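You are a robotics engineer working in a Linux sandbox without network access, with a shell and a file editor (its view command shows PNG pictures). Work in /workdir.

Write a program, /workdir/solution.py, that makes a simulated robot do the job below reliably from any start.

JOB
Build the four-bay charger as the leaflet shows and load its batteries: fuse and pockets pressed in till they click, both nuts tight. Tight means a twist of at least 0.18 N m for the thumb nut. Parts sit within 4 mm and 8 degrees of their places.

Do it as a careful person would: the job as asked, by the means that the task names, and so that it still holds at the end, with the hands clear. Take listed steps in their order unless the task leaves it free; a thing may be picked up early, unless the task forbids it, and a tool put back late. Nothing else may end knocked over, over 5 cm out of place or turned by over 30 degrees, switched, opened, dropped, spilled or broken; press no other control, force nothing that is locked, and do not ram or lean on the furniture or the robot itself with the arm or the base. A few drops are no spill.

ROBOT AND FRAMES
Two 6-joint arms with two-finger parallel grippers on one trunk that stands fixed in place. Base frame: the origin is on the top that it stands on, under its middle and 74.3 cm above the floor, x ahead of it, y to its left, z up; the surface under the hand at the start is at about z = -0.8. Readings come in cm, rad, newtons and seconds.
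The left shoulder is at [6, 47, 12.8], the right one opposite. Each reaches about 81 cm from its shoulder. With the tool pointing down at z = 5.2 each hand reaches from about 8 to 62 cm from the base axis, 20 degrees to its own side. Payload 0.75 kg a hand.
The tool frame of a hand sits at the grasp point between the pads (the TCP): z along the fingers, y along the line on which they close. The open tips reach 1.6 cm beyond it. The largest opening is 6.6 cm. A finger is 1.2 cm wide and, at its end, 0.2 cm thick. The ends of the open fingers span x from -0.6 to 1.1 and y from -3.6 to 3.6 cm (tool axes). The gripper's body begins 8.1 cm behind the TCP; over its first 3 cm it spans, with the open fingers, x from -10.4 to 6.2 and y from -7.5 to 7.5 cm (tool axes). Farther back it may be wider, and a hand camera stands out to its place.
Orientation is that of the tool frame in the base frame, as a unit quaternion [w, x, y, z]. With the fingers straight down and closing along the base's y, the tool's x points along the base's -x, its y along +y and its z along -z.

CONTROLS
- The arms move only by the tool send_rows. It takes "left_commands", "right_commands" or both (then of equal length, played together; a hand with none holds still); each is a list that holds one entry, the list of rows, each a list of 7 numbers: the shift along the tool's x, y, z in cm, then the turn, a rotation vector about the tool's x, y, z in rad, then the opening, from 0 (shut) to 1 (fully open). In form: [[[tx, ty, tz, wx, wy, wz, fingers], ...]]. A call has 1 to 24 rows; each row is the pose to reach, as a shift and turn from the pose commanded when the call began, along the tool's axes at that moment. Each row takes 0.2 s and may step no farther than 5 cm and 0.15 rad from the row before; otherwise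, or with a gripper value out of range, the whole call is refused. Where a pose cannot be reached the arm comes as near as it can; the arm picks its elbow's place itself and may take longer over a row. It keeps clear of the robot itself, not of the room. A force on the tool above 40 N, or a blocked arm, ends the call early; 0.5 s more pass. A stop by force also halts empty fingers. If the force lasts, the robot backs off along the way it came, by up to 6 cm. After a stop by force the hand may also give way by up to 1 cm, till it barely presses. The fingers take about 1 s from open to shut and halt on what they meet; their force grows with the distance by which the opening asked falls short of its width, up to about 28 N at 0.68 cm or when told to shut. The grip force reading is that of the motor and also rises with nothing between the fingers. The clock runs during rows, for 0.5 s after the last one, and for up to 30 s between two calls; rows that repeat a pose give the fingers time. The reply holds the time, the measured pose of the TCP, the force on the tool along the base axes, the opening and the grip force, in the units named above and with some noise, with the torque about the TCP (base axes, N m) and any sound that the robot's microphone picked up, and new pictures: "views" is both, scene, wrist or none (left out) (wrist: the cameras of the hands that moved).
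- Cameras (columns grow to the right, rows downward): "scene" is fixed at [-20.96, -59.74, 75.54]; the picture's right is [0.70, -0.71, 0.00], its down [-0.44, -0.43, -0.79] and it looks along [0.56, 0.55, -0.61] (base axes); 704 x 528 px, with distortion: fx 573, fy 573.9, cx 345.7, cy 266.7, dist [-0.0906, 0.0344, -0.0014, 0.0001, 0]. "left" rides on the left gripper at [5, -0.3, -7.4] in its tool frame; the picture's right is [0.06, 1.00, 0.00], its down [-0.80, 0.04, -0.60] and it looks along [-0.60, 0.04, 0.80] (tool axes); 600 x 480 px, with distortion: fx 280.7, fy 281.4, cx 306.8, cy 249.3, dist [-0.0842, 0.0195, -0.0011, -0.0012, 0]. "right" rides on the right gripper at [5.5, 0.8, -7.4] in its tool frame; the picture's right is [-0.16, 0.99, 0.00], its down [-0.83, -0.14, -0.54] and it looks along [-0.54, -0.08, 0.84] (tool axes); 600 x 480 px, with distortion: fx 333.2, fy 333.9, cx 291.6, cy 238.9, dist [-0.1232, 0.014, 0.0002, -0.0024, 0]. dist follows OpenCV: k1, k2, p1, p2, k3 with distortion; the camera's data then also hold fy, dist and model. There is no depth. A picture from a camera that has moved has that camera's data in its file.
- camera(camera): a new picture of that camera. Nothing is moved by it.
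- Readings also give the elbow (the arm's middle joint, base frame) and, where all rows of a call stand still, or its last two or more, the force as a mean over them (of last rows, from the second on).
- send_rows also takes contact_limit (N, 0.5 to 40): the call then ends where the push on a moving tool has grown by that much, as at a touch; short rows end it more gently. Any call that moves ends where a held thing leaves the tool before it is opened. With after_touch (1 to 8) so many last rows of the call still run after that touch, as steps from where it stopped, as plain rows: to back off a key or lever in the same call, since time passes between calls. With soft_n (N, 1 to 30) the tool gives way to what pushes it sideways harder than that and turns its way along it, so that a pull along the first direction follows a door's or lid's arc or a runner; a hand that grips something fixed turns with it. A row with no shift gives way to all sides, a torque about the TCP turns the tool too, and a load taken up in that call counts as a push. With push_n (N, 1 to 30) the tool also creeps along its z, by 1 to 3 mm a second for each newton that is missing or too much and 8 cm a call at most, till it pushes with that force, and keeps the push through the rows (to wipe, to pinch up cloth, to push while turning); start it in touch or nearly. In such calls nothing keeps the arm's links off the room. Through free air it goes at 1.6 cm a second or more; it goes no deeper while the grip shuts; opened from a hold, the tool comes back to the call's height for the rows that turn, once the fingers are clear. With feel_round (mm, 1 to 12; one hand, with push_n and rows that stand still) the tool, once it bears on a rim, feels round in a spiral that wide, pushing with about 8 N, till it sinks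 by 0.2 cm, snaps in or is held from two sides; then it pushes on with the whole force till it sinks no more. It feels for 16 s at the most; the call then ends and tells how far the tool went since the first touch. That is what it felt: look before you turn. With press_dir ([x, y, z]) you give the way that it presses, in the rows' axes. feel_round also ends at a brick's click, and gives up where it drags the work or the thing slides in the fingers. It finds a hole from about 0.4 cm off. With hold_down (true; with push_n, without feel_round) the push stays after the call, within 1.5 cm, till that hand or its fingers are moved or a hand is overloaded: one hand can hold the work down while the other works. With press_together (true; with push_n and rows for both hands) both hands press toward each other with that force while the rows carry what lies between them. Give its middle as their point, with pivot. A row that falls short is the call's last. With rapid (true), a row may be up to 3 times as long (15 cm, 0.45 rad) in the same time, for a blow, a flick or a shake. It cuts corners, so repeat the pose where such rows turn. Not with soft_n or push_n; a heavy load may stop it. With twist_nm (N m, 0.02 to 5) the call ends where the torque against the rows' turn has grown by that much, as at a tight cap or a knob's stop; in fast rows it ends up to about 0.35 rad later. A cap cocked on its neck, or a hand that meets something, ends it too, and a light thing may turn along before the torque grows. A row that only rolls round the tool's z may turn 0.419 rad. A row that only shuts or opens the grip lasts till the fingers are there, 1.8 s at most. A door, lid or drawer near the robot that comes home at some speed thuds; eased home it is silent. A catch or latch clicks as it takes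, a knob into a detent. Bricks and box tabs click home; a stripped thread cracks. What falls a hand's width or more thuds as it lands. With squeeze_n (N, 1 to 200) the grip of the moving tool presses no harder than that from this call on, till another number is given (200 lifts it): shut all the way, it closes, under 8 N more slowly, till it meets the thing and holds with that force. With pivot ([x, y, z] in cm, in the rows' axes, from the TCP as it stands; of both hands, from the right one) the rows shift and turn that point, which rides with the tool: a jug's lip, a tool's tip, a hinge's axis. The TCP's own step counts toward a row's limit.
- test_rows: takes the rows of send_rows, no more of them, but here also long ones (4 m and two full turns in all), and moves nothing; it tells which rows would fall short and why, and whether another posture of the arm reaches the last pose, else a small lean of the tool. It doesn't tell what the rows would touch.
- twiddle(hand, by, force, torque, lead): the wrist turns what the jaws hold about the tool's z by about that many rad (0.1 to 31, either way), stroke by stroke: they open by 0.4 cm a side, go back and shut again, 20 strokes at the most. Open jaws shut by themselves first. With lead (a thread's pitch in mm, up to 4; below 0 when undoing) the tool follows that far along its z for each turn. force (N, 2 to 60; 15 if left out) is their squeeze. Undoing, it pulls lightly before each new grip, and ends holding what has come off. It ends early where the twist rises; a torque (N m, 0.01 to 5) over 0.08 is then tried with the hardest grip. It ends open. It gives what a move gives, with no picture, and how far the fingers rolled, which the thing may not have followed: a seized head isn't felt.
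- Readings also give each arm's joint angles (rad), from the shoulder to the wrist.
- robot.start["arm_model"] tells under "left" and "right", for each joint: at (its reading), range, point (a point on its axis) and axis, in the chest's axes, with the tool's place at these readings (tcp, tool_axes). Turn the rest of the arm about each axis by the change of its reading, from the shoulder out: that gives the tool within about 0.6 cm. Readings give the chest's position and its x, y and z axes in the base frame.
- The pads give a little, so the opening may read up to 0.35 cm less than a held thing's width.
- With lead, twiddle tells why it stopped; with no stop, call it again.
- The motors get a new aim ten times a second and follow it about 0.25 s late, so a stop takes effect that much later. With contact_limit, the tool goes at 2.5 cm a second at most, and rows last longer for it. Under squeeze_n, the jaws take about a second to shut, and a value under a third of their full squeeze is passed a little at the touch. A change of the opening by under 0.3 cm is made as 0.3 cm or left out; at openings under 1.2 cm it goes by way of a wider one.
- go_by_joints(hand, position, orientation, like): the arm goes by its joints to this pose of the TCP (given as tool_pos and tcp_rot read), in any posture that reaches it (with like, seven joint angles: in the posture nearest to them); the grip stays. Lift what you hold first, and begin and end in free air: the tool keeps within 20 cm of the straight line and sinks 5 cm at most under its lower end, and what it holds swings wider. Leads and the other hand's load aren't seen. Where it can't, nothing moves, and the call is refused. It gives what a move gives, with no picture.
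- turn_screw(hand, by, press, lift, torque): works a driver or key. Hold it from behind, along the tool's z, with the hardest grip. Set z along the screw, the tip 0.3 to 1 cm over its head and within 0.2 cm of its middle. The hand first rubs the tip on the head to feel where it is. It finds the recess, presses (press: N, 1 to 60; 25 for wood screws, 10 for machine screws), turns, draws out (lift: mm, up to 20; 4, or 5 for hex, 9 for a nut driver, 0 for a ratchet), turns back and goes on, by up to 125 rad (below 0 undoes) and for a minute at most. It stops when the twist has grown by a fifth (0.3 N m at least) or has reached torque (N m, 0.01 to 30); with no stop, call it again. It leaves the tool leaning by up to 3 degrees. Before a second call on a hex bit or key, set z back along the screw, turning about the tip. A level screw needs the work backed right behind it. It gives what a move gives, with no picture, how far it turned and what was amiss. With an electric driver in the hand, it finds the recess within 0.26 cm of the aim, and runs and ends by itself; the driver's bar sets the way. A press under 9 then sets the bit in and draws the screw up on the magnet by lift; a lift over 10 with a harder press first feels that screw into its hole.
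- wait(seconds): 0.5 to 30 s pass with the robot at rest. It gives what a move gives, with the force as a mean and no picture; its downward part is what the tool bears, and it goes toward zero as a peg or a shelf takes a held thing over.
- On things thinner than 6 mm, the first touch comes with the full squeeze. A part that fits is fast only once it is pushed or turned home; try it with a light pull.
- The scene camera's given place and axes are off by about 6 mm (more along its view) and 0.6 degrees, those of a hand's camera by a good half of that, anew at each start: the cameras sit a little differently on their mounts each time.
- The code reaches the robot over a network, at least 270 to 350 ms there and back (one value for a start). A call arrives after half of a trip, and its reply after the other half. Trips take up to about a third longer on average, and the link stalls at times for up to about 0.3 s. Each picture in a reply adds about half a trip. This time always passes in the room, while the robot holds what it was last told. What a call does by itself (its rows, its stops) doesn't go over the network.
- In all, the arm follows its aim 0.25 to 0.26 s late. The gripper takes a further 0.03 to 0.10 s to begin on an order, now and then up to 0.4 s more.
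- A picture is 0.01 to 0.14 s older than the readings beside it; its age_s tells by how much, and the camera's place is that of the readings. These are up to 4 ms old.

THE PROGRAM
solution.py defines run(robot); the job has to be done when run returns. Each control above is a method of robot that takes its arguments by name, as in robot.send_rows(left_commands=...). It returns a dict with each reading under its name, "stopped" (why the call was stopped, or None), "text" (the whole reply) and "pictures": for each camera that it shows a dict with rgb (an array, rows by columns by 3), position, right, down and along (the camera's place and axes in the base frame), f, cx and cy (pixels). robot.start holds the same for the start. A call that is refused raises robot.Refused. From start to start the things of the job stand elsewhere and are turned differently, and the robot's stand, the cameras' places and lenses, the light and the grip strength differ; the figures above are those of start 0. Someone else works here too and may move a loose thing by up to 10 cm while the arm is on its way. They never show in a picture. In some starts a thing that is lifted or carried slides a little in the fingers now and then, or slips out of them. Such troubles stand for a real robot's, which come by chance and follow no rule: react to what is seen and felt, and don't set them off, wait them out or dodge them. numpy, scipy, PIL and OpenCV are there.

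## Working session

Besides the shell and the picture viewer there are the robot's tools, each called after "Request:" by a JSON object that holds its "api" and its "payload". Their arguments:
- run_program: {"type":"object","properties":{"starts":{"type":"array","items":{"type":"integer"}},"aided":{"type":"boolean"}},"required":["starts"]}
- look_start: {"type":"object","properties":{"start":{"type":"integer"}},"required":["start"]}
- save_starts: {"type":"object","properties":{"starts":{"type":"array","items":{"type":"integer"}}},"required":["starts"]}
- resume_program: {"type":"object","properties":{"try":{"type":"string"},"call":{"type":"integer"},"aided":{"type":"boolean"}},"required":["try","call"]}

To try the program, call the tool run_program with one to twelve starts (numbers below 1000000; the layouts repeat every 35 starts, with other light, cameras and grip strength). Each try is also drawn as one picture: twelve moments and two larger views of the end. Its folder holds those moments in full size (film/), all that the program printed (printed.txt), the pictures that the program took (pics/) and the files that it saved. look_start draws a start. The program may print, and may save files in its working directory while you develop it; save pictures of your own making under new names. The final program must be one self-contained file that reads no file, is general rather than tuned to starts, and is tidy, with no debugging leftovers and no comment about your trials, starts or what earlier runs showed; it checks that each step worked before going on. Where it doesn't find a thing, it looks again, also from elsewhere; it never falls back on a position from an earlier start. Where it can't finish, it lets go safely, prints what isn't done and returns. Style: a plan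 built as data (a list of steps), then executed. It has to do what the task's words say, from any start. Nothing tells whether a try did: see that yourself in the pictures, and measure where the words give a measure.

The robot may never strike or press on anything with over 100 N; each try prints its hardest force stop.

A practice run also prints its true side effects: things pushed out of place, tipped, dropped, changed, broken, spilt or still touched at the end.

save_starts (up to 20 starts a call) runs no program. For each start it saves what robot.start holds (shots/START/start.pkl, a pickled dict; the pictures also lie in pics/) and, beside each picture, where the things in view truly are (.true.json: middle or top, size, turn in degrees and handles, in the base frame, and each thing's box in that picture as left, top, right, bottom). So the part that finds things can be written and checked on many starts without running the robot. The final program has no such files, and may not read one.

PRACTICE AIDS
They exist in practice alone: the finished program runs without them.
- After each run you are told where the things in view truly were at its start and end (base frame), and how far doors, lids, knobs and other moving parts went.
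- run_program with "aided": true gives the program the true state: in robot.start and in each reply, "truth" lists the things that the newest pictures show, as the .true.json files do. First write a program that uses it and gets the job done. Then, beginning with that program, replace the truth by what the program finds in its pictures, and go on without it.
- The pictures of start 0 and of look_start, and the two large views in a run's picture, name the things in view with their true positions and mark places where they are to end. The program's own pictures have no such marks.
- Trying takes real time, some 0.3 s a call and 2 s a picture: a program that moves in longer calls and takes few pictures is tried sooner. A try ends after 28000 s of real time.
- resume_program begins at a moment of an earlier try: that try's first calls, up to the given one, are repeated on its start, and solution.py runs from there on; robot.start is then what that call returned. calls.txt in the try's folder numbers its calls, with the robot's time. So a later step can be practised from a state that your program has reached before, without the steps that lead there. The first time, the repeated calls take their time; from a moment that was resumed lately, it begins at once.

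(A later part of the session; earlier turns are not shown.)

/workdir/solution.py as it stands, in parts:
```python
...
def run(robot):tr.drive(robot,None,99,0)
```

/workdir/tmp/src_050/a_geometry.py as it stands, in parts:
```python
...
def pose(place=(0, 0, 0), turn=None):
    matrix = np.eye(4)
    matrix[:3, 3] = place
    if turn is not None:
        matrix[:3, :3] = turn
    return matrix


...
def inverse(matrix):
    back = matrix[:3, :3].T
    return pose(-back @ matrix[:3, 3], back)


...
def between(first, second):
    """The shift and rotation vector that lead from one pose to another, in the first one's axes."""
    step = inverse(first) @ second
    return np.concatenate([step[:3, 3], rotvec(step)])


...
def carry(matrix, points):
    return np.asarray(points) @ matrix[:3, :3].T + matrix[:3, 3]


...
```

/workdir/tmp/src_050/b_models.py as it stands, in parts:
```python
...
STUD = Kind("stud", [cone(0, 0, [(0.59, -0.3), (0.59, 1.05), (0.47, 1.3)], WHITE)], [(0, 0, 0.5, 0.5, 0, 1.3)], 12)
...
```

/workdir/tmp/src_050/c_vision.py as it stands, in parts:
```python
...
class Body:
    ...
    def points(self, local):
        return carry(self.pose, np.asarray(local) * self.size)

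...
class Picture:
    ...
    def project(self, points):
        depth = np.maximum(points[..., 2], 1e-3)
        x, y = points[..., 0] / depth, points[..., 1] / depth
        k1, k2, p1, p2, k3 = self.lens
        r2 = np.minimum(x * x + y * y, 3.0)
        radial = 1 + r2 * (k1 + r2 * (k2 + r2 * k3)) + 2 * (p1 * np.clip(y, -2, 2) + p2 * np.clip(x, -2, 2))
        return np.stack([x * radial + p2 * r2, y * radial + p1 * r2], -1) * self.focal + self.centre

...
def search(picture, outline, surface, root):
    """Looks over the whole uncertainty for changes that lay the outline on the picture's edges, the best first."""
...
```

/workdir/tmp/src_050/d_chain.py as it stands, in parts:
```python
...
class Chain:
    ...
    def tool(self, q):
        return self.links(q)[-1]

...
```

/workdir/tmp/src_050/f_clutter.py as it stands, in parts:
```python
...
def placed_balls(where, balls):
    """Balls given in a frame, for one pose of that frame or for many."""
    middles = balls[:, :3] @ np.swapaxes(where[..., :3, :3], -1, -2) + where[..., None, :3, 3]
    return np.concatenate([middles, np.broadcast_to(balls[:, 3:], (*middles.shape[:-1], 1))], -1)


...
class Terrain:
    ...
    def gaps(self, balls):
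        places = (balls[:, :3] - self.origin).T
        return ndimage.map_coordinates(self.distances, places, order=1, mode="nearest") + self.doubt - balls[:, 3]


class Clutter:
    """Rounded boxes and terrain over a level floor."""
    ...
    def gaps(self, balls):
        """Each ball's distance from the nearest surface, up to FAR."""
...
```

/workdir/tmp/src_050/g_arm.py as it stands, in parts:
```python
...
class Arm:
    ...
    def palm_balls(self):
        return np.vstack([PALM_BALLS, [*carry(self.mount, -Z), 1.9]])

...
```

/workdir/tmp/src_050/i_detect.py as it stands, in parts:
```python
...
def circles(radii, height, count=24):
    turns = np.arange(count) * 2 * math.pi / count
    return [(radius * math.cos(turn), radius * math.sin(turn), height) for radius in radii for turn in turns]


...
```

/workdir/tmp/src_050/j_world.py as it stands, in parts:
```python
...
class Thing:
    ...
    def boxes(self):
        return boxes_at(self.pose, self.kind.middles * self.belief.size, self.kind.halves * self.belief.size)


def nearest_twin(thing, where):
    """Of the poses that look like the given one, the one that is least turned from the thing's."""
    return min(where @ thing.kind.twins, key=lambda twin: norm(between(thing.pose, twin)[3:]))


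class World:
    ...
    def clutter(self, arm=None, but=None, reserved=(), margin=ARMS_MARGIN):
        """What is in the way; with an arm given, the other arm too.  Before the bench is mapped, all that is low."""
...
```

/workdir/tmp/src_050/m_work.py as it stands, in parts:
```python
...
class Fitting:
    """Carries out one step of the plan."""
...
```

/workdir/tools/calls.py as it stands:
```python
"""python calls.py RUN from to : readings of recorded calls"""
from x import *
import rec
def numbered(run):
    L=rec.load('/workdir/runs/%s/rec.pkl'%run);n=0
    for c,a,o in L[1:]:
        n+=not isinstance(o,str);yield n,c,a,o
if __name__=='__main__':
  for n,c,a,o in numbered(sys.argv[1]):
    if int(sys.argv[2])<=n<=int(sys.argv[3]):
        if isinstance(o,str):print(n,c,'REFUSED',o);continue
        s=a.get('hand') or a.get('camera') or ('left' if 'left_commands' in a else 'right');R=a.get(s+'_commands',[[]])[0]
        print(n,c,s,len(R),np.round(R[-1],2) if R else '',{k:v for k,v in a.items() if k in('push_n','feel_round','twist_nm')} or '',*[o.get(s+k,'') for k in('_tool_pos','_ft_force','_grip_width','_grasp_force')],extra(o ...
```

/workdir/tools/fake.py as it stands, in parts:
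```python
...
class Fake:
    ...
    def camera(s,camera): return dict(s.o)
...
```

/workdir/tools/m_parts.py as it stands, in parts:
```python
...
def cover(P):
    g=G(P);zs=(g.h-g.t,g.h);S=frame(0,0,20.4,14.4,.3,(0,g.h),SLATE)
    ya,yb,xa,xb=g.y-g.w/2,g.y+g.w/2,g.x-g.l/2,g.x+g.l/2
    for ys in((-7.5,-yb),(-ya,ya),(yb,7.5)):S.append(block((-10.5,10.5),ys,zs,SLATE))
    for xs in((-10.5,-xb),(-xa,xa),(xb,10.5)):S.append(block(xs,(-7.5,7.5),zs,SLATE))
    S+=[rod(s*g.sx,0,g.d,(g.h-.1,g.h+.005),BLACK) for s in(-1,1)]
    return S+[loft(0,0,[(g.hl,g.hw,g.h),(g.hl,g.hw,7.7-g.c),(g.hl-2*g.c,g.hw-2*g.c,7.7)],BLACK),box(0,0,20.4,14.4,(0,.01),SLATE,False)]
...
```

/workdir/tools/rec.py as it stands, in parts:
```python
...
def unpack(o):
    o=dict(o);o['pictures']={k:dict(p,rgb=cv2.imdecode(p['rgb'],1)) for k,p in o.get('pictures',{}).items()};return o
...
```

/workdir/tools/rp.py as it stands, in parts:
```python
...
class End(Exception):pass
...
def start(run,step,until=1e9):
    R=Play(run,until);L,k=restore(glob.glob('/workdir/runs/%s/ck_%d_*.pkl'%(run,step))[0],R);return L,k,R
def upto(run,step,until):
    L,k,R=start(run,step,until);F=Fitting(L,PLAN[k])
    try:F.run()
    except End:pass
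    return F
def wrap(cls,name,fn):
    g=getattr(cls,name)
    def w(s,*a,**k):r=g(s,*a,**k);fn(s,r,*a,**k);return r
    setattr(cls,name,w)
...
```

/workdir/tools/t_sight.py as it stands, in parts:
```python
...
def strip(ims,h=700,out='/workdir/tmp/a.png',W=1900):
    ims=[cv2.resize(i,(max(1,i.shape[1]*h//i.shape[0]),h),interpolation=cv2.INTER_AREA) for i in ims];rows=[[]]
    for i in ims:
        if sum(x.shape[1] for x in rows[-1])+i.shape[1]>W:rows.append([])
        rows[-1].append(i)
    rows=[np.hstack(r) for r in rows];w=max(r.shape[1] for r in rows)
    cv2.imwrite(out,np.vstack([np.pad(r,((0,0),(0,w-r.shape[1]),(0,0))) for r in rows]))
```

```bash
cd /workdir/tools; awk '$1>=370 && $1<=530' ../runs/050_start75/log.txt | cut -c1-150
```

```text
 370    push 12 {} [ 1.2 -1.3  5.5 -0.2 -2.   0.5] F[1 0 0] w0.76
 370   press [ 1.2 -1.3  5.5 -0.2 -2.   0.5] F[1 0 0] w0.76
 370   release [ 1.2 -1.3  5.5 -0.2 -2.   0.5] F[1 0 0] w0.76
 375    sight r chassis ok 0.69 n349 s1.5 [ 0.  -0.  -0.   0.   0.  -0.1] T[ -6  -3 -10] t0
 375    sight l chassis ok 0.61 n211 s1.0 [-0.  0.  0.  0.  0. -0.] T[ -6  -3 -10] t0
 375    sight l fuse ok 0.71 n121 s1.1 [ 0.3  0.3 -1.   0.3  0.2 -0.1] T[-7 -5 -3] t1
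 375    sight r fuse ok 0.74 n137 s1.6 [-1.1  0.6  0.8  0.3  0.8 -0.8] T[-7 -4 -2] t1
 375   check [ 0.6 -0.3  5.2  0.4 -1.1 -0.4] F[ 0  1 -4] w2.05
 375 CARRY fuse right final from [26. -7.] tilt 1 0 w0.82 cost 3.3
 379    sight r fuse ok 0.73 n132 s1.2 [-0.3  0.1 -0.   0.   0.5  0.6] T[-7 -4 -2] t1
 380    settle 0 0.078
 383   grasp [-0.1 -0.  -0.1  0.  -0.2  0. ] w0.76
 385    push 10 {} [ 0.3 -0.1  5.1  0.7 -0.5  0.1] F[0 1 4] w0.76
 387    push 19 {} [ 0.2 -0.2  4.2  0.8 -0.4 -0. ] F[1 0 4] w0.76
 388    >> send_rows heard: snap
 389    push 30 {} [-0.   0.5 -0.3  0.9 -0.3  0. ] F[0 0 4] w0.76
 389   press [-0.   0.5 -0.3  0.9 -0.3  0. ] F[0 0 4] w0.76
 389   release [-0.   0.5 -0.3  0.9 -0.3  0. ] F[0 0 4] w0.76
 393    sight r chassis ok 0.62 n371 s1.1 [ 0.  0.  0. -0. -0.  0.] T[ -6  -3 -10] t0
 393   check [-0.  0. -0. -0. -0.  0.] F[ 1  1 -4] w2.47
 393 STEP 8
 393 CARRY cover left final from [47. 38.] tilt 7 7 w1.19 cost 3.6
 397    sight l cover ok 0.83 n371 s0.3 [ 0.4 -0.5  0.1 -0.1  0.1 -0.2] T[-5 -6  0] t0
 398    settle 0 0.185
 401   grasp [0.8 0.  1.1 0.  0.1 0. ] w1.31
 403    sight l cover ok 0.82 n291 s0.3 [ 0.4 -0.1 -0.6 -0.1 -0.   0.1] T[-4 -5  1] t0
 405 !! The cover: it slipped in the fingers.
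 406   LAY_DOWN
 421   search 0.84 [46. 39.  3.] [-0.  0.  1.] T[-4 -5  0] t0 | 0.84 [46. 39.  3.] [ 0. -0.  1.] T[-4 -5  0] t0
 421 CARRY cover left final from [46. 39.] tilt 0 0 w1.19 cost 3.5
 424    sight l cover ok 0.82 n368 s0.5 [-0.2 -0.2  0.1 -0.3  0.   0.1] T[-4 -5  0] t0
 425    settle 0 0.101
 428   grasp [ 0.9 -0.   0.1  0.  -0.  -0. ] w1.31
 430    sight l cover ok 0.82 n301 s0.4 [ 0.6  0.3 -0.4  0.1  0.1 -0. ] T[-4 -5  1] t0
 434    sight l chassis FAIL 0.00 n0 s0.0 [0. 0. 0. 0. 0. 0.] T[ -6  -3 -10] t0
 434    sight l cover ok 0.75 n296 s0.8 [ 0.4  0.1 -0.   0.2  0.1 -0.1] T[-6 -6 -1] t1
 438    sight r chassis FAIL 0.72 n11 s0.5 [0. 0. 0. 0. 0. 0.] T[ -6  -3 -10] t0
 438    sight r cover ok 0.75 n382 s1.2 [-0.6 -0.2 -1.4 -0.2 -0.4  0.1] T[-6 -5 -3] t1
 439    settle 0 0.032
 441    sight l chassis FAIL 0.00 n0 s0.0 [0. 0. 0. 0. 0. 0.] T[ -6  -3 -10] t0
 441    sight r chassis FAIL 0.00 n0 s0.0 [0. 0. 0. 0. 0. 0.] T[ -6  -3 -10] t0
 441    sight r cover ok 0.87 n373 s0.9 [ 0.5 -0.   0.3  0.  -0.2  0. ] T[-6 -4 -2] t1
 441    sight l cover ok 0.71 n301 s2.4 [-0.2  0.1  1.   0.1  0.4 -0.1] T[-6 -4 -2] t1
 443    settle 2 0.041
 444    dip 0.99 [-0.9 -1.1  9.5 -0.1  0.4 -0. ] F[-5  8 -3] w1.31
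 446    sight l chassis FAIL 0.00 n0 s0.0 [0. 0. 0. 0. 0. 0.] T[-6 -3 -9] t0
 446    sight r chassis FAIL 0.00 n0 s0.0 [0. 0. 0. 0. 0. 0.] T[-6 -3 -9] t0
 446    sight r cover ok 0.80 n298 s0.5 [-0.1 -0.1 -0.2 -0.1 -0.1 -0. ] T[-6 -4 -2] t0
 446    sight l cover ok 0.73 n295 s0.9 [-0.   0.1  0.3  0.1  0.1 -0. ] T[-6 -4 -1] t0
 446   insert [-1.5 -1.1  9.5 -0.2  0.5 -0. ] F[-5  8 -3] w1.31
 447   lower [-0.6 -1.1  0.3 -0.1  0.2 -0.1] F[ 1 -2  9] w1.31
 447   release [-0.6 -1.1  0.3 -0.1  0.2 -0.1] F[ 1 -2  9] w1.31
 452    sight l chassis ok 0.51 n26 s1.0 [ 0.6  1.2  0.  -0.  -0.   0.6] T[-5 -4 -9] t0
 452    sight r chassis FAIL 0.00 n0 s0.0 [0. 0. 0. 0. 0. 0.] T[-5 -4 -9] t0
 452    sight r cover ok 0.78 n329 s1.0 [ 0.3 -0.1 -0.4 -0.3 -0.2  0.1] T[-7 -4 -2] t0
 452    sight l cover ok 0.83 n348 s1.4 [-0.  -0.2  0.2  0.2  0.1 -0. ] T[-7 -4 -2] t0
 452   check [-1.  -2.6  0.  -0.2  0.2 -0.5] F[ 1 -2 -3] w3.20
 452 STEP 9
 453 CARRY nut left final from [13. -2.] tilt 1 0 w2.26 cost 4.2
 457    sight l nut ok 0.60 n168 s1.3 [ 0.2  0.1  0.3 -0.3  0.2  0.6] T[-6 -3 -1] t0
 458    settle 0 0.093
 461   grasp [-0.8  0.   0.6 -0.   0.   0. ] w2.21
 463    sight l nut ok 0.49 n220 s1.4 [-0.9 -1.  -0.7 -2.4  1.7 -0.7] T[-5 -3 -2] t0
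 467    sight l cover ok 0.74 n291 s0.7 [-0.   0.   0.2  0.  -0.   0. ] T[-7 -4 -2] t0
 467    sight l stud ok 0.71 n15 s1.6 [ 1.5  1.7 -0.   0.   0.   0. ] 
 467    sight l nut ok 0.63 n218 s0.7 [-0.3 -0.6 -0.8 -1.8  1.1 -0. ] T[-7 -3 -3] t3
 469    sight r cover ok 0.75 n326 s1.6 [ 0.   0.  -0.1  0.1 -0.1  0. ] T[-7 -4 -2] t0
 469    sight r nut ok 0.81 n99 s1.8 [ 1.   2.   1.9  4.6 -2.4 -0. ] T[-5 -4 -1] t3
 470    settle 0 0.075
 472    sight l cover ok 0.74 n322 s1.4 [-0.   0.   0.1  0.   0.  -0. ] T[-7 -4 -2] t0
 472    sight r cover ok 0.69 n342 s1.7 [-0.  -0.   0.1 -0.  -0.   0. ] T[-7 -4 -2] t0
 472    sight r stud FAIL 0.26 n30 s1.2 [0. 0. 0. 0. 0. 0.] 
 472    sight l stud FAIL 0.00 n0 s0.0 [0. 0. 0. 0. 0. 0.] 
 472    sight r nut ok 0.86 n80 s0.5 [-0.  -0.  -0.   0.2  0.  -0.1] T[-6 -4  0] t2
 472    sight l nut ok 0.68 n217 s0.6 [ 0.  -0.  -0.  -0.2  0.1  0. ] T[-6 -4  0] t2
 474    settle 2 0.042
 475    dip 1.00 [ 0.3  0.7 12.8  0.  -0.   0.2] F[-3  6  1] w2.18
 476    dip 0.35 0.08 [ 0.7  0.6 12.8  0.  -0.   0.1] F[-2  5  4] w2.18
 477    dip 0.12 0.13 [ 0.7  0.6 12.5  0.  -0.   0.1] F[-3  5  6] w2.18
 478    dip 0.12 0.2 [ 1.7  0.7 12.7 -0.1 -0.1  0.2] F[ 2 -2  9] w2.18
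 480    sight l cover ok 0.74 n318 s0.6 [-0.  0.  0.  0.  0.  0.] T[-7 -4 -1] t0
 480    sight r cover ok 0.69 n327 s0.7 [ 0. -0. -0. -0. -0. -0.] T[-7 -4 -1] t0
 480    sight r stud FAIL 0.24 n10 s0.1 [0. 0. 0. 0. 0. 0.] 
 480    sight l stud FAIL 0.00 n0 s0.0 [0. 0. 0. 0. 0. 0.] 
 480    sight r nut ok 0.92 n74 s0.4 [-0.2 -0.3  0.2 -1.1  0.6  0. ] T[-5 -4 -1] t2
 480    sight l nut ok 0.68 n218 s0.7 [ 0.1  0.1 -0.   0.3 -0.1 -0.1] T[-5 -4 -1] t2
 480 !! The nut: it came down on the rim.
 483    sight l nut ok 0.61 n219 s0.6 [-0.   0.1 -0.2  0.6 -0.1 -0.1] T[-5 -4 -1] t2
 502    sight r cover ok 0.75 n416 s1.0 [ 0. -0.  0. -0. -0. -0.] T[-7 -3 -1] t0
 502    sight r cover ok 0.75 n446 s1.0 [ 0. -0. -0.  0. -0.  0.] T[-7 -4 -2] t0
 502    sight r cover ok 0.54 n407 s1.4 [-0.  0.  0.  0. -0.  0.] T[-6 -3 -1] t0
 502    sight r cover ok 0.71 n407 s1.6 [ 0.  0. -0.  0.  0. -0.] T[-6 -4 -2] t0
 502    sight r cover ok 0.76 n419 s0.9 [ 0.  0.  0.  0. -0. -0.] T[-6 -4 -2] t0
 502    sight r cover ok 0.86 n416 s0.9 [ 0. -0.  0. -0. -0.  0.] T[-6 -4 -2] t0
 502    sight r cover ok 0.79 n354 s0.9 [ 0.  0. -0.  0.  0. -0.] T[-6 -4 -2] t0
 502   work seen in 7 T[-6 -4 -2] t0
 502 CARRY nut left final from [33. 44.] tilt 20 1 w2.18 cost 7.4
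 506    sight l cover ok 0.84 n335 s1.7 [-0.  0.  0. -0.  0. -0.] T[-6 -4 -1] t0
 506    sight l stud FAIL 0.08 n18 s1.1 [0. 0. 0. 0. 0. 0.] 
 506    sight l nut ok 0.54 n223 s1.0 [-0.5  0.3 -0.3  0.9  1.9 -0.5] T[-5 -3 -1] t1
 509    sight r cover ok 0.75 n388 s0.9 [ 0. -0. -0. -0.  0.  0.] T[-6 -4 -1] t0
 509    sight r nut ok 0.77 n96 s1.3 [-1.3  0.6 -0.7 -0.5 -0.6  0.1] T[-4 -2 -2] t1
 513    settle 3 0.098
 515    sight l cover ok 0.78 n336 s0.9 [-0.  0. -0.  0.  0. -0.] T[-6 -4 -1] t0
 515    sight r cover ok 0.72 n372 s1.3 [-0.  0.  0. -0. -0. -0.] T[-6 -4 -1] t0
 515    sight r stud FAIL 0.15 n23 s0.3 [0. 0. 0. 0. 0. 0.] 
 515    sight l stud FAIL 0.00 n0 s0.0 [0. 0. 0. 0. 0. 0.] 
 515    sight r nut ok 0.71 n79 s0.3 [-0.1  0.   0.  -0.1  0.   0. ] T[-4 -2 -2] t1
 515    sight l nut ok 0.53 n219 s1.7 [ 1.7 -0.9  0.9  0.1 -0.2 -0.2] T[-5 -4 -1] t1
 518    settle 3 0.025
 519    dip 1.02 [-0.2  0.2 12.6 -0.1  0.   0.1] F[-2  5  1] w2.18
 520    dip 0.35 0.08 [ 0.   0.  12.5 -0.2  0.2  0.1] F[-3  6  7] w2.18
 521    dip 0.12 0.13 [ 1.   0.3 12.5 -0.3 -0.   0.2] F[ 1  0 10] w2.18
 522    dip 0.12 0.2 [ 1.8  0.7 12.4 -0.1  0.   0.1] F[-2  4 10] w2.18
 524    sight l cover ok 0.76 n305 s0.5 [-0.  0.  0. -0.  0.  0.] T[-7 -4 -1] t0
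 524    sight r cover ok 0.72 n362 s0.9 [-0. -0.  0. -0. -0. -0.] T[-6 -4 -1] t0
 524    sight r stud FAIL 0.19 n8 s0.0 [0. 0. 0. 0. 0. 0.] 
 524    sight l stud FAIL 0.00 n0 s0.0 [0. 0. 0. 0. 0. 0.] 
 524    sight r nut ok 0.64 n74 s0.4 [-0.2  0.1 -0.  -0.4 -0.5  0. ] T[-5 -4 -1] t1
 524    sight l nut ok 0.58 n218 s2.5 [-0.6  0.3  0.2  1.3  2.8 -0.6] T[-4 -4 -1] t1
 524 !! The nut: it came down on the rim.
 528    sight l nut ok 0.57 n222 s2.0 [-1.7  0.9 -0.1  3.2  6.3 -0.6] T[-4 -3 -1] t1
```

```bash
cd /workdir/tools && cat ov.py shots.py | head -60; grep -n "stud" ../runs/050_start75/log.txt | grep -v "n0 " | cut -c1-100 | head -40; ls ../runs/050_start75 | grep -E "o_0(467|469|472|480|506)"
```

```text
"""ov.py RUN pattern.. : the logged overlays side by side"""
import sys,glob,cv2,numpy as np
ims=[]
for p in sys.argv[2:]:
    for f in sorted(glob.glob('/workdir/runs/%s/o_*%s*.jpg'%(sys.argv[1],p))):
        im=cv2.imread(f);im=cv2.resize(im,(450,360));cv2.putText(im,f.split('/')[-1][2:-4],(3,14),0,.5,(0,0,255));ims.append(im)
ims=ims[:6];ims+=[ims[0]*0]*(-len(ims)%3*(len(ims)>3));cv2.imwrite('/workdir/tmp/a.png',np.vstack([np.hstack(ims[i:i+3]) for i in range(0,len(ims),3)]))
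"""python shots.py RUN x y z half call.. : crops about a base point from camera calls"""
from rp import *
run=sys.argv[1];p=np.array(sys.argv[2:5],float);h=float(sys.argv[5]);want=[int(a) for a in sys.argv[6:]];ims=[]
L,_,R=start(run,0)
for n,m,k,o in R.L:
    if isinstance(o,str):continue
    if m!='camera':
        if 'left_joint angles' in o:[a.read(o) for a in L.rig.arms]
        continue
    if n in want or len(want)==2 and want[0]<=n<=want[1]:
        a=L.rig.arms[k['camera']=='right'];im=rec.unpack(o)['pictures'][k['camera']]['rgb'];q=carry(inverse(a.camera.pose),p);c=a.lens.project(q);r=h*300/q[2]
        if q[2]>2 and 0<c[0]<600 and 0<c[1]<480:
            s=150/r;im=cv2.warpAffine(np.ascontiguousarray(im[...,::-1]),np.array([[s,0,150-s*c[0]],[0,s,150-s*c[1]]]),(300,300),flags=cv2.INTER_CUBIC);cv2.putText(im,str(n),(3,14),0,.5,(0,0,255));ims.append(im)
ims=ims[:8];ims+=[ims[0]*0]*(-len(ims)%4*(len(ims)>4));cv2.imwrite('/workdir/tmp/a.png',np.vstack([np.hstack(ims[i:i+4]) for i in range(0,len(ims),4)]))
303: 467    sight l stud ok 0.71 n15 s1.6 [ 1.5  1.7 -0.   0.   0.   0. ] 
310: 472    sight r stud FAIL 0.26 n30 s1.2 [0. 0. 0. 0. 0. 0.] 
321: 480    sight r stud FAIL 0.24 n10 s0.1 [0. 0. 0. 0. 0. 0.] 
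337: 506    sight l stud FAIL 0.08 n18 s1.1 [0. 0. 0. 0. 0. 0.] 
344: 515    sight r stud FAIL 0.15 n23 s0.3 [0. 0. 0. 0. 0. 0.] 
355: 524    sight r stud FAIL 0.19 n8 s0.0 [0. 0. 0. 0. 0. 0.] 
379: 569    sight l stud FAIL 0.49 n25 s1.2 [0. 0. 0. 0. 0. 0.] 
386: 577    sight r stud FAIL 0.43 n17 s0.8 [0. 0. 0. 0. 0. 0.] 
420: 628    sight l stud ok 0.70 n13 s1.9 [-0.4  0.2  0.   0.   0.   0. ] 
427: 634    sight r stud FAIL 0.27 n26 s0.5 [0. 0. 0. 0. 0. 0.] 
438: 643    sight r stud FAIL 0.19 n9 s0.4 [0. 0. 0. 0. 0. 0.] 
462: 688    sight l stud FAIL 0.46 n28 s1.5 [0. 0. 0. 0. 0. 0.] 
469: 696    sight r stud FAIL 0.43 n25 s1.2 [0. 0. 0. 0. 0. 0.] 
480: 705    sight r stud FAIL 0.44 n10 s0.6 [0. 0. 0. 0. 0. 0.] 
504: 750    sight l stud FAIL 0.46 n25 s0.7 [0. 0. 0. 0. 0. 0.] 
511: 759    sight r stud FAIL 0.28 n19 s1.5 [0. 0. 0. 0. 0. 0.] 
555: 819    sight r stud FAIL 0.39 n26 s1.3 [0. 0. 0. 0. 0. 0.] 
591: 879    sight l stud FAIL 0.48 n26 s1.1 [0. 0. 0. 0. 0. 0.] 
598: 885    sight r stud FAIL 0.36 n26 s2.0 [0. 0. 0. 0. 0. 0.] 
609: 893    sight r stud FAIL 0.09 n8 s0.1 [0. 0. 0. 0. 0. 0.] 
633: 937    sight l stud ok 0.57 n26 s1.3 [-0.1 -0.   0.   0.   0.   0. ] 
640: 944    sight r stud FAIL 0.28 n25 s2.0 [0. 0. 0. 0. 0. 0.] 
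o_0467_l_cove.jpg
o_0467_l_nut.jpg
o_0467_l_stud.jpg
o_0469_r_cove.jpg
o_0469_r_nut.jpg
o_0472_l_cove.jpg
o_0472_l_nut.jpg
o_0472_l_stud.jpg
o_0472_r_cove.jpg
o_0472_r_nut.jpg
o_0472_r_stud.jpg
o_0480_l_cove.jpg
o_0480_l_nut.jpg
o_0480_l_stud.jpg
o_0480_r_cove.jpg
o_0480_r_nut.jpg
o_0480_r_stud.jpg
o_0506_l_cove.jpg
o_0506_l_nut.jpg
o_0506_l_stud.jpg
```

```bash
cd /workdir/tools && export OMP_NUM_THREADS=1 && grep -n "STUD\|NUT" ../src/b_models.py; cat > /tmp/t.py <<'E'
from rp import *
import dev
ims=[]
def crop(view,p,bodies,h=2.0):
    q=carry(inverse(view.arm.camera.pose),p);c=view.picture.project(q);r=h*300/q[2];s=150/r
    M=np.array([[s,0,150-s*c[0]],[0,s,150-s*c[1]]])
    a=cv2.warpAffine(np.ascontiguousarray(RGB[view.arm.side][...,::-1]),M,(300,300),flags=cv2.INTER_CUBIC);b=a.copy()
    for B,col in bodies:
        for z,rad in B[1]:
            P=view.picture.project(carry(inverse(view.arm.camera.pose),B[0].points(np.array(circles((rad,),z,16)))))*s+M[:,2]
            cv2.polylines(b,[P.astype(np.int32)],True,col,1)
    return np.vstack([a,b])
RGB={}
L,k,R=start('050_start75',9,580)
wrap(Arm,'look',lambda s,r:RGB.__setitem__(s.side,rec.unpack(R.last)['pictures'][s.side]['rgb']))
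g=World.sight
def sight(s,view,t,*a):
    b=t.body
    r=g(s,view,t,*a)
    if t.kind is STUD and (view.arm.side=='right' or R.n in(467,506,569)):
        rings=[(0,.3),(1.3,.3)]
        im=crop(view,t.pose[:3,3]+Z,[((b,rings),(0,0,255)),((t.body,rings),(0,255,0))]);cv2.putText(im,'%d %s'%(R.n,view.arm.side),(3,14),0,.5,(0,0,255));ims.append(im)
    return r
World.sight=sight
F=Fitting(L,PLAN[9])
try:F.run()
except End:pass
W=L.world
print(between(W.chassis.pose,nearest_twin(W.chassis,W.cover.pose)).round(3),between(W.chassis.pose,W.cover.pose).round(3),W.belief.size)
cv2.imwrite('/workdir/tmp/a.png',np.hstack(ims[:6]))
E
python3 - < /tmp/t.py
```

```text
8:STUDS = [(-8.8, 0.0), (8.8, 0.0)]
12:NUT_SCALLOPS, NUT_RIMS = 16, (0.31, 1.6)
24:    solids += [rod(*stud, 1.0, (PLATE, 5.9), METAL) for stud in STUDS]
33:            + [(*stud, 0.9, 0.9, 0, 5.9) for stud in STUDS])
41:    solids += [rod(*stud, 0.84, (COVER_TOP - 0.02, COVER_TOP + 0.005), BLACK) for stud in STUDS]
69:    return [rod(0, 0, 2.33, NUT_RIMS, WHITE), rod(0, 0, 1.48, (0, NUT_RIMS[0]), WHITE),
115:STUD = Kind("stud", [cone(0, 0, [(0.59, -0.3), (0.59, 1.05), (0.47, 1.3)], WHITE)], [(0, 0, 0.5, 0.5, 0, 1.3)], 12)
121:NUT = Kind("nut", nut_solids(DULL), twins=12, look=nut_solids(BLACK))
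The nut: it came down on the rim.
The nut: it came down on the rim.
[-0.12 -0.27  0.9  -0.    0.   -0.01] [-0.12 -0.27  0.9  -0.    0.   -0.01] 0.9714035852527714
```

View /workdir/tmp/a.png

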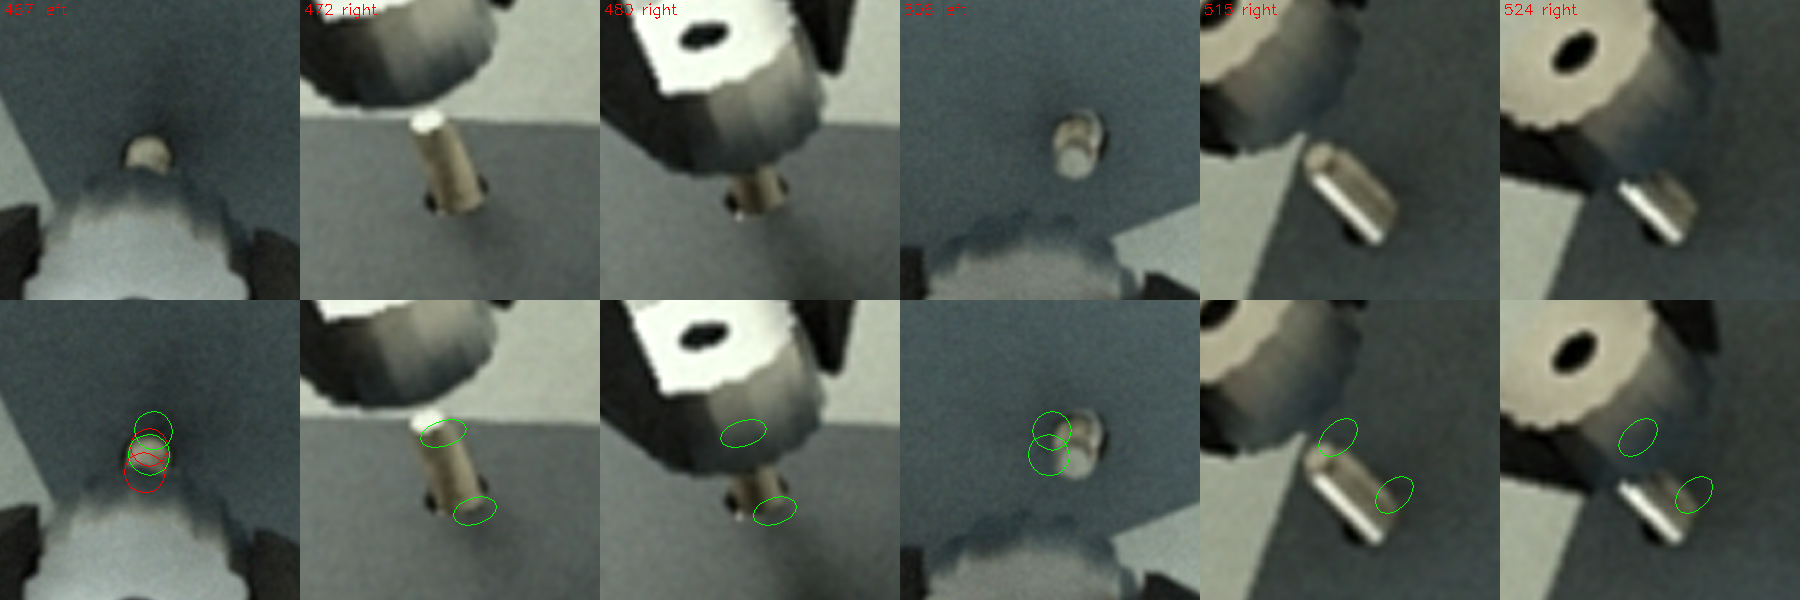

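```bash
cd /workdir/tools && cat > /tmp/t.py <<'E'
import glob,re
for f in sorted(glob.glob('/workdir/runs/0[45][709]_start*/log.txt')):
    if '/040_' in f: continue
    cur=None
    for l in open(f):
        if 'CARRY nut' in l and 'final' in l: cur=[]
        elif cur is not None:
            m=re.search(r'sight (.) stud (ok|FAIL) (\S+) n(\d+) \S+ \[\s*(\S+)\s+(\S+)',l)
            if m and int(m[4])>5: cur.append('%s%s/%s'%(m[1],m[3][1:],m[4])+('(%s,%s)'%(m[5],m[6]) if m[2]=='ok' else 'X'))
            if ' dip ' in l: cur.append('d')
            if ' insert ' in l or '!!' in l or ' roll ' in l:
                print(f[14:26],' '.join(cur),'' if 'insert' in l else l.strip()[-22:]);cur=None
E
python3 - < /tmp/t.py | grep -v 050_start75 | cut -c1-140
```

```text
047_start46/ l.82/21(-0.3,-0.3) r.74/28(-0.,-0.1) d d 
047_start46/ d lipped in the fingers.
047_start46/ r.83/30(-0.1,-0.4) l.89/11(0.,-0.) d d 
047_start47/ l.87/33(-1.,-1.3) r.63/15(0.1,0.1) d d 
047_start48/ r.74/32(-0.6,-1.4) l.81/17(-0.2,-0.7) d d 
047_start48/ r.82/39(-0.4,-0.5) l.74/20(-0.,0.) d d 
047_start50/  lipped in the fingers.
047_start50/ r.83/22(-0.2,0.3) l.88/16(-0.,-0.2) d d d 
047_start50/ r.81/22(0.,-0.1) l.83/29(-0.1,0.) d d 
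047_start51/  lipped in the fingers.
047_start51/ l.80/27(0.3,-2.) r.87/20(0.2,0.1) d d 
047_start52/ l.80/18(-1.1,0.5) r.78/24(0.,0.) d d d d 
047_start52/ r.81/21(-0.7,-0.5) l.84/23(-0.1,0.3) d d d 
047_start54/  lipped in the fingers.
047_start54/ r.73/32(-0.1,0.2) l.37/21X d d 
047_start78/ r.90/21(0.,0.8) l.85/24(0.1,-0.3) d d d 
047_start78/ d r.89/33(0.4,0.4) l.78/18(-0.1,-0.1) d d d 
049_start70/ l.69/26(0.5,-0.3) r.87/26(0.1,0.1) d d d 
049_start70/ l.72/27(0.7,-0.3) r.85/21(0.1,0.) d d 
049_start71/ l.88/26(-1.,0.2) r.70/16(0.3,0.1) d d d 
049_start71/ r.73/29(-0.3,1.3) l.81/19(0.,-0.1) d d 
049_start72/ l.75/22(-0.1,0.2) r.67/26(0.,-0.1) d d d 
049_start72/ d r.82/33(0.1,0.) l.87/23(0.,-0.) d d d 
049_start73/ l.79/27(0.8,0.1) r.79/21(-0.1,-0.6) d d d 
049_start73/ d r.78/28(1.3,0.3) l.80/14(-0.1,0.1) d d 
049_start74/ r.83/28(-0.3,0.6) l.89/17(0.1,0.) d d 
049_start74/ l.80/29(-0.3,0.8) r.75/14(0.,-0.1) d d d 
049_start79/ r.85/20(-0.1,-0.9) d d 
049_start79/ r.70/28(0.2,-1.6) l.90/16(0.1,-0.) d d 
049_start80/ d l.66/22(0.5,-1.2) r.92/16(0.1,0.1) d d 
049_start80/  t is not where it was.
049_start80/ r.77/27(0.8,-0.8) l.93/19(-0.1,0.1) d d 
050_start108  t is not where it was.
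050_start108 l.87/17(-0.5,2.2) r.89/32(-0.,0.1) d d d 
050_start108 d r.75/36(-0.8,1.1) l.87/29(-0.,-0.2) d d 
050_start77/ l.72/33(0.1,-0.3) r.79/13(0.,0.) l.85/8X d d 
050_start77/ l.80/30(-0.4,0.4) r.81/20(0.1,-0.4) d d d 
050_start81/ l.79/28(0.2,-0.2) r.87/19(0.,0.1) d d d 
050_start81/ r.81/28(0.1,-0.1) l.80/16(-0.,0.) d d 
050_start82/ l.83/26(-1.2,-1.) r.91/27(0.1,0.2) d d d 
050_start82/ r.85/36(-0.4,-0.7) l.75/24(0.,0.) d d d 
050_start83/ r.71/28(-0.2,0.2) l.84/20(0.,0.) d d 
050_start83/ r.78/32(0.1,0.) l.91/18(0.,0.) d d d 
050_start84/ r.81/21(0.2,-0.) l.95/25(-0.1,-0.) d d d 
050_start84/ l.90/29(0.2,-0.2) r.89/18(0.,0.) d d d 
050_start85/  t is not where it was.
050_start85/ r.80/33(1.,-1.2) l.89/30(-0.,-0.) r.90/8X d d 
050_start85/  0.4  -1.1   1.7 -63.3]
050_start85/ r.77/28(0.8,-0.7) l.86/22(0.,-0.1) d d d 
050_start85/  0.5  -0.8   1.5 -52.7]
050_start86/ l.82/43(0.,-2.2) r.87/28(0.4,-0.3) d d r.68/8X 
050_start86/ d r.83/30(0.4,-1.8) l.76/17(-0.,0.) d d d 
050_start87/ l.85/23(-1.,-1.4) l.86/11(-0.,-0.) d d d 
050_start87/ r.88/26(-0.2,-0.4) l.91/13(0.,0.) d d d 
050_start88/ l.85/19(-0.5,0.3) r.87/28(0.4,0.1) d d 
050_start88/ d r.62/35(0.2,0.8) l.91/20(-0.1,0.) d d 
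050_start89/ d r.77/24(-1.3,0.4) l.63/19(0.5,-0.1) d d d 
050_start89/ d l.82/37(0.4,1.4) r.66/23(0.,-0.1) d d d 
```

```bash
cd /workdir/tools && awk '/STEP 9/,/STEP 10/' ../runs/050_start85/log.txt | grep -E "roll|tighten|CARRY|screw|check|>>" | cut -c1-140 | awk 'NR<=45 || NR>95' | head -80
```

```text
 423 CARRY nut right final from [ 25. -37.] tilt 1 0 w2.23 cost 3.7
 444 CARRY nut right final from [ 35. -38.] tilt 0 0 w2.23 cost 3.7
 474    roll -0.5 tw 0.02 [ 0.  1. -1.] 3.64 [ -1.   -0.7  -6.4  -0.8  -0.7 -30.9] 
 479    roll 0.6 tw 0.02 [ 0.  2. -0.] 2.13 [-0.7  0.1 -0.6 -0.1 -0.   1.6] 
 482    roll -0.6 tw 0.01 [-0. -0. -1.] 3.61 [ -0.8   0.2  -0.6  -0.1  -0.1 -30.7] 
 486    roll 0.6 tw 0.03 [-1. -1.  1.] 2.13 [ 1.1 -0.  -0.6  0.1  0.1  1.7] 
 488    roll -0.6 tw -0.03 [-1. -2. -2.] 3.61 [  1.2   0.   -0.6   0.    0.1 -30.2] 
 492    roll 0.6 tw 0.02 [-3. -5. -0.] 2.13 [ 0.8  0.2 -2.3 -0.1 -0.   1.7] 
 494    roll -0.6 tw -0.01 [ 0.  0. -1.] 3.61 [ -0.9  -1.   -2.    0.1  -0.  -30.6] 
 499    roll 0.6 tw 0.02 [ 2. -0. -0.] 2.13 [-0.8  0.  -1.2 -0.1  0.1  1.5] 
 502    roll -0.6 tw -0.00 [ 1.  1. -1.] 3.64 [ -0.2  -0.8  -0.8   0.    0.3 -30.7] 
 507    roll 0.6 tw 0.04 [1. 1. 0.] 2.13 [-1.1  0.2 -1.2 -0.1 -0.   1.6] 
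 509    roll -0.6 tw -0.03 [ 0.  2. -1.] 3.64 [ -0.4  -0.8  -1.3   0.1   0.2 -30.6] 
 513    roll 0.6 tw 0.09 [3. 5. 2.] 2.13 [-1.   0.3 -1.4 -0.1 -0.1  1.4] 
 515    roll -0.6 tw -0.01 [ 1.  2. -0.] 3.64 [ -0.1   0.5  -1.2  -0.1  -0.2 -30.3] 
 519    roll 0.6 tw 0.04 [-1. -3. -0.] 2.13 [ 0.9  0.3 -1.1  0.  -0.   1.8] 
 522    roll -0.6 tw -0.02 [ 1. -1. -1.] 3.64 [  1.1  -0.1  -1.1   0.1   0.  -30.3] 
 527    roll 0.6 tw 0.05 [ 0. -1.  0.] 2.13 [ 0.5  0.3 -1.2 -0.1  0.2  1.5] 
 529    roll -0.6 tw 0.02 [-1. -1. -1.] 3.64 [  0.2   0.3  -1.4   0.    0.1 -30.2] 
 534    roll 0.6 tw 0.07 [-0.  0. -0.] 2.13 [-0.7  0.6 -1.6 -0.1  0.   1.4] 
 537    roll -0.6 tw 0.03 [-0. -1. -2.] 3.64 [ -1.1   0.3  -1.5  -0.1  -0.1 -30.9] 
 541    roll 0.6 tw 0.04 [ 0. -1. -1.] 2.13 [ 1.5  0.5 -0.9  0.   0.1  1.9] 
 543    roll -0.6 tw -0.03 [-1. -2. -1.] 3.64 [  1.    0.4  -0.9   0.1   0.1 -30.5] 
 547    roll 0.6 tw 0.05 [-1. -4. -1.] 2.16 [ 0.1 -0.1 -1.4 -0.1  0.1  1.7] 
 549    roll -0.6 tw 0.00 [1. 2. 0.] 3.64 [  0.3  -1.4  -3.1   0.1   0.2 -30.5] 
 553    roll 0.6 tw 0.03 [0. 3. 3.] 2.16 [ 0.6  0.  -1.   0.1  0.1  1.7] 
 556    roll -0.6 tw -0.03 [-1.  0. -2.] 3.67 [  0.8   0.9   0.1  -0.1   0.2 -30.5] 
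 561    roll 0.6 tw 0.05 [-1.  1.  0.] 2.16 [-1.5 -0.1 -1.3 -0.1 -0.   1.4] 
 563    roll -0.6 tw -0.04 [-0.  0. -0.] 3.67 [ -0.5  -0.5  -1.4   0.    0.1 -30.1] 
 568    roll 0.6 tw 0.00 [ 0.  1. -0.] 2.16 [ 0.   0.4 -1.5 -0.1  0.   1.8] 
 571    roll -0.6 tw -0.00 [ 1.  0. -2.] 3.67 [  0.3   0.3  -1.5  -0.1   0.  -30.4] 
 575    roll 0.6 tw 0.05 [2. 5. 0.] 2.18 [ 0.2 -0.  -0.7  0.  -0.   1.4] 
 577    roll -0.6 tw -0.04 [1. 1. 0.] 3.67 [  0.2  -0.2  -0.6   0.1  -0.  -30. ] 
 581    roll 0.6 tw -0.01 [ 4.  6. -1.] 2.18 [-1.  -0.3 -0.6 -0.  -0.1  1.8] 
 583    roll -0.6 tw -0.03 [2. 4. 0.] 3.67 [ -1.    0.3  -0.1  -0.1  -0.2 -30.1] 
 587    roll 0.6 tw 0.04 [-1.  0. -1.] 2.18 [-0.8 -0.1 -1.1 -0.1 -0.   1.5] 
 590    roll -0.6 tw -0.02 [3. 5. 0.] 3.67 [  0.1  -0.9  -0.8   0.1   0.3 -30.7] 
 594    roll 0.6 tw 0.02 [-0. -0. -1.] 2.16 [-1.4 -0.  -0.8 -0.1 -0.1  1. ] 
 596    roll -0.6 tw 0.00 [-1. -1. -1.] 3.67 [ -1.    0.2  -0.8  -0.   -0.2 -30.3] 
 600    roll 0.6 tw 0.02 [2. 1. 0.] 2.13 [ 1.4 -0.2 -0.7  0.   0.2  1.6] 
 602    roll -0.6 tw -0.04 [ 1. -0. -1.] 3.64 [  2.1  -0.2  -0.9  -0.    0.4 -29.7] 
 606    roll 0.6 tw 0.02 [ 1.  1. -1.] 2.13 [-0.  -0.2 -0.7 -0.1 -0.   1.5] 
 609    roll -0.6 tw 0.02 [-1. -1. -2.] 3.64 [ -0.1  -0.2  -0.7  -0.1  -0.  -30.8] 
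 613    roll 0.6 tw 0.01 [2. 4. 0.] 2.13 [ 1.3 -0.1 -0.8  0.   0.2  1.9] 
 615    roll -0.6 tw -0.01 [3. 6. 0.] 3.61 [  1.5  -1.   -0.4   0.2   0.3 -30.1] 
 793    roll 0.6 tw 0.07 [-2. -2. -2.] 2.16 [-0.2 -0.   0.2  0.   0.1  1.7] 
 795    roll -0.6 tw 0.01 [-3. -3. -2.] 3.67 [ -0.3   0.7   0.2  -0.2  -0.1 -30.3] 
 799    roll 0.6 tw 0.05 [-2. -4. -2.] 2.18 [-0.2  0.  -1.1  0.  -0.1  1.7] 
 802    roll -0.6 tw -0.02 [-0. -1. -1.] 3.67 [  0.8  -0.1  -1.2  -0.    0.1 -30.3] 
 807    roll 0.6 tw 0.04 [-0.  2. -0.] 2.18 [-0.8 -0.1 -1.1 -0.   0.   1.7] 
 809    roll -0.6 tw -0.01 [-0.  0. -2.] 3.67 [ -0.4  -0.6  -1.6   0.    0.1 -30.3] 
 813    roll 0.6 tw 0.03 [2. 3. 0.] 2.18 [ 0.2 -0.  -1.5  0.   0.   1.7] 
 815    roll -0.6 tw -0.04 [-0. -0. -1.] 3.67 [  0.3  -0.   -1.4   0.    0.  -29.9] 
 819    roll 0.6 tw 0.03 [ 1.  1. -0.] 2.18 [-0.9 -0.3  0.7  0.1 -0.   1.7] 
 822    roll -0.6 tw 0.01 [-1. -0. -1.] 3.67 [ -1.3   0.5   0.7  -0.1  -0.1 -30.6] 
 827    roll 0.6 tw 0.04 [0. 2. 1.] 2.16 [-1.9 -0.5  0.1 -0.1 -0.1  1.8] 
 829    roll -0.6 tw 0.03 [ 0. -1. -2.] 3.67 [ -1.1  -0.3   0.    0.   -0.1 -30.1] 
 833    roll 0.6 tw -0.01 [-2. -2. -2.] 2.16 [-0.1  0.  -1.6 -0.1  0.1  1.7] 
 835    roll -0.6 tw -0.01 [-1. -0. -1.] 3.67 [  0.5  -0.1  -2.   -0.1   0.2 -30.1] 
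 839    roll 0.6 tw 0.03 [ 0.  0. -1.] 2.16 [ 0.3  0.2 -0.5  0.1 -0.   1.9] 
 842    roll -0.6 tw -0.01 [-0. -0. -1.] 3.64 [  0.7   0.2  -0.5   0.1   0.1 -30.2] 
 846    roll 0.6 tw 0.02 [-1. -3. -1.] 2.13 [-0.   0.  -2.2 -0.   0.   1.6] 
 848    roll -0.6 tw -0.03 [ 0.  1. -0.] 3.61 [  0.2   0.   -2.   -0.    0.  -29.9] 
 853    roll 0.6 tw 0.05 [ 0.  1. -0.] 2.13 [ 0.4  0.1 -1.2  0.   0.1  2. ] 
 855    roll -0.6 tw 0.03 [ 1.  1. -1.] 3.61 [  0.5  -0.2  -1.2   0.1   0.1 -30. ] 
 859    roll 0.6 tw -0.00 [ 2.  3. -1.] 2.13 [ 0.7 -0.2 -1.1  0.   0.1  1.7] 
 862    roll -0.6 tw 0.02 [-1. -0. -2.] 3.61 [  1.1  -0.1  -1.   -0.1   0.3 -30.3] 
 866    roll 0.6 tw 0.09 [-0. -0. -0.] 2.13 [-1.3 -0.1 -0.8 -0.1 -0.2  1.6] 
 868    roll -0.6 tw -0.02 [ 0.  2. -1.] 3.64 [ -0.8  -0.1  -0.8  -0.1  -0.  -30.3] 
 872    roll 0.6 tw 0.07 [ 0.  4. -0.] 2.13 [-0.6  0.  -0.8 -0.1 -0.1  2. ] 
 874    roll -0.6 tw 0.01 [-0. -1. -1.] 3.64 [ -0.3   0.8  -0.8  -0.2  -0.1 -30.4] 
 879    roll 0.6 tw 0.04 [0. 2. 1.] 2.13 [-0.8 -0.3 -0.6 -0.1  0.1  2.1] 
 882    roll -0.6 tw 0.03 [-0. -1. -2.] 3.64 [ -0.5  -0.2  -0.6  -0.2   0.1 -30.3] 
 886    roll 0.6 tw 0.02 [0. 1. 0.] 2.16 [-0.5  0.  -0.6 -0.1 -0.1  2.1] 
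 888    roll -0.6 tw -0.03 [2. 4. 0.] 3.64 [  0.4  -0.7  -0.7   0.2   0.  -29.8] 
 892    roll 0.6 tw 0.03 [-1.  3. -1.] 2.13 [-0.5 -0.6 -0.7 -0.   0.   1.9] 
 894    roll -0.6 tw 0.03 [-0.  2. -1.] 3.64 [  1.    0.2  -0.7  -0.1   0.1 -29.7] 
 899    roll 0.6 tw 0.05 [-1. -1.  0.] 2.13 [-1.3 -0.3 -1.6  0.2  0.1  2. ] 
 902    roll -0.6 tw -0.01 [ 0.  2. -0.] 3.64 [ -1.   -0.1  -1.6  -0.    0.2 -30.4] 
 907    roll 0.6 tw 0.08 [-2. -1. -1.] 2.13 [-1.4 -0.1 -1.4 -0.   0.   1.7] 
```

```bash
cd /workdir/tools && export OMP_NUM_THREADS=1 && cat > /tmp/t.py <<'E'
from rp import *
def fr(s,r,angles,clutter):
    rolled = np.tile(angles, (31, 1));rolled[:, 5] = np.linspace(s.chain.low[5] + 0.15, s.chain.high[5] - 0.15, 31)
    b=placed_balls(s.chain.tool(rolled), s.palm_balls())
    print(np.round(r,2));print(' all',clutter.gaps(b).min(1).round(1));print(' ter',Clutter([clutter.boxes[:1]],terrain=clutter.terrain).gaps(b).min(1).round(1));raise End()
wrap(Arm,'free_rolls',fr)
np.set_printoptions(linewidth=200)
upto('050_start85',9,2000);upto('050_start85',10,2000);upto('050_start81',10,2000);upto('050_start88',10,2000)
E
python3 - < /tmp/t.py; for f in ../runs/050_*/log.txt; do echo -n "${f:12:8} "; grep -oE "roll [0-9]\.[0-9]" $f | sort | uniq -c | awk '$1>3{printf "%sx%s ",$1,$3}'; echo; done
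```

```text
The nut: it is not where it was.
[-2.49 -1.92]
 all [ 0.1  0.6  1.3  2.2  2.6  1.6  0.7  0.  -0.3 -0.3  0.2  0.9  0.6 -0.9 -2.4 -3.6 -4.2 -4.2 -3.6 -2.2 -0.7  0.9  1.1  0.3 -0.2 -0.4 -0.1  0.6  1.4  1.8  0.9]
 ter [3. 3. 3. 3. 3. 3. 3. 3. 3. 3. 3. 3. 3. 3. 3. 3. 3. 3. 3. 3. 3. 3. 3. 3. 3. 3. 3. 3. 3. 3. 3.]
[1.34 1.92]
 all [ 1.5  0.6 -0.1 -0.3 -0.1  0.4  1.1  2.   0.6 -0.8 -2.  -2.6 -2.6 -2.5 -1.6 -0.6  0.7  0.9  0.2 -0.3 -0.3  0.2  0.8  1.6  1.5  0.6 -0.  -0.2  0.1  0.7  1.5]
 ter [3. 3. 3. 3. 3. 3. 3. 3. 3. 3. 3. 3. 3. 3. 3. 3. 3. 3. 3. 3. 3. 3. 3. 3. 3. 3. 3. 3. 3. 3. 3.]
[-2.87 -0.57]
 all [ 3.   3.   3.   3.   3.   3.   3.   2.9  2.7  2.8  3.   3.   2.   1.   0.2 -0.3 -0.2 -0.3  0.3  1.5  2.8  3.   3.   3.   2.7  2.7  3.   3.   3.   3.   3. ]
 ter [3. 3. 3. 3. 3. 3. 3. 3. 3. 3. 3. 3. 3. 3. 3. 3. 3. 3. 3. 3. 3. 3. 3. 3. 3. 3. 3. 3. 3. 3. 3.]
[-2.49 -1.72]
 all [ 0.9  1.1  1.6  2.4  3.   2.4  1.5  0.9  0.6  0.5  0.8  1.4  1.3 -0.1 -1.1 -1.7 -2.1 -2.  -2.  -1.2  0.1  1.6  1.8  1.1  0.7  0.5  0.6  1.1  1.9  2.8  2. ]
 ter [3. 3. 3. 3. 3. 3. 3. 3. 3. 3. 3. 3. 3. 3. 3. 3. 3. 3. 3. 3. 3. 3. 3. 3. 3. 3. 3. 3. 3. 3. 3.]
start108 45x0.8 12x3.0 
start75/ 
start77/ 22x1.9 14x3.0 
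start81/ 67x0.6 18x2.3 
start82/ 14x2.7 13x2.9 
start83/ 27x1.7 16x3.0 
start84/ 14x2.9 14x3.0 
start85/ 152x0.6 
start86/ 32x3.0 
start87/ 41x1.0 14x3.0 
start88/ 50x0.8 17x2.3 
start89/ 24x3.0 
```

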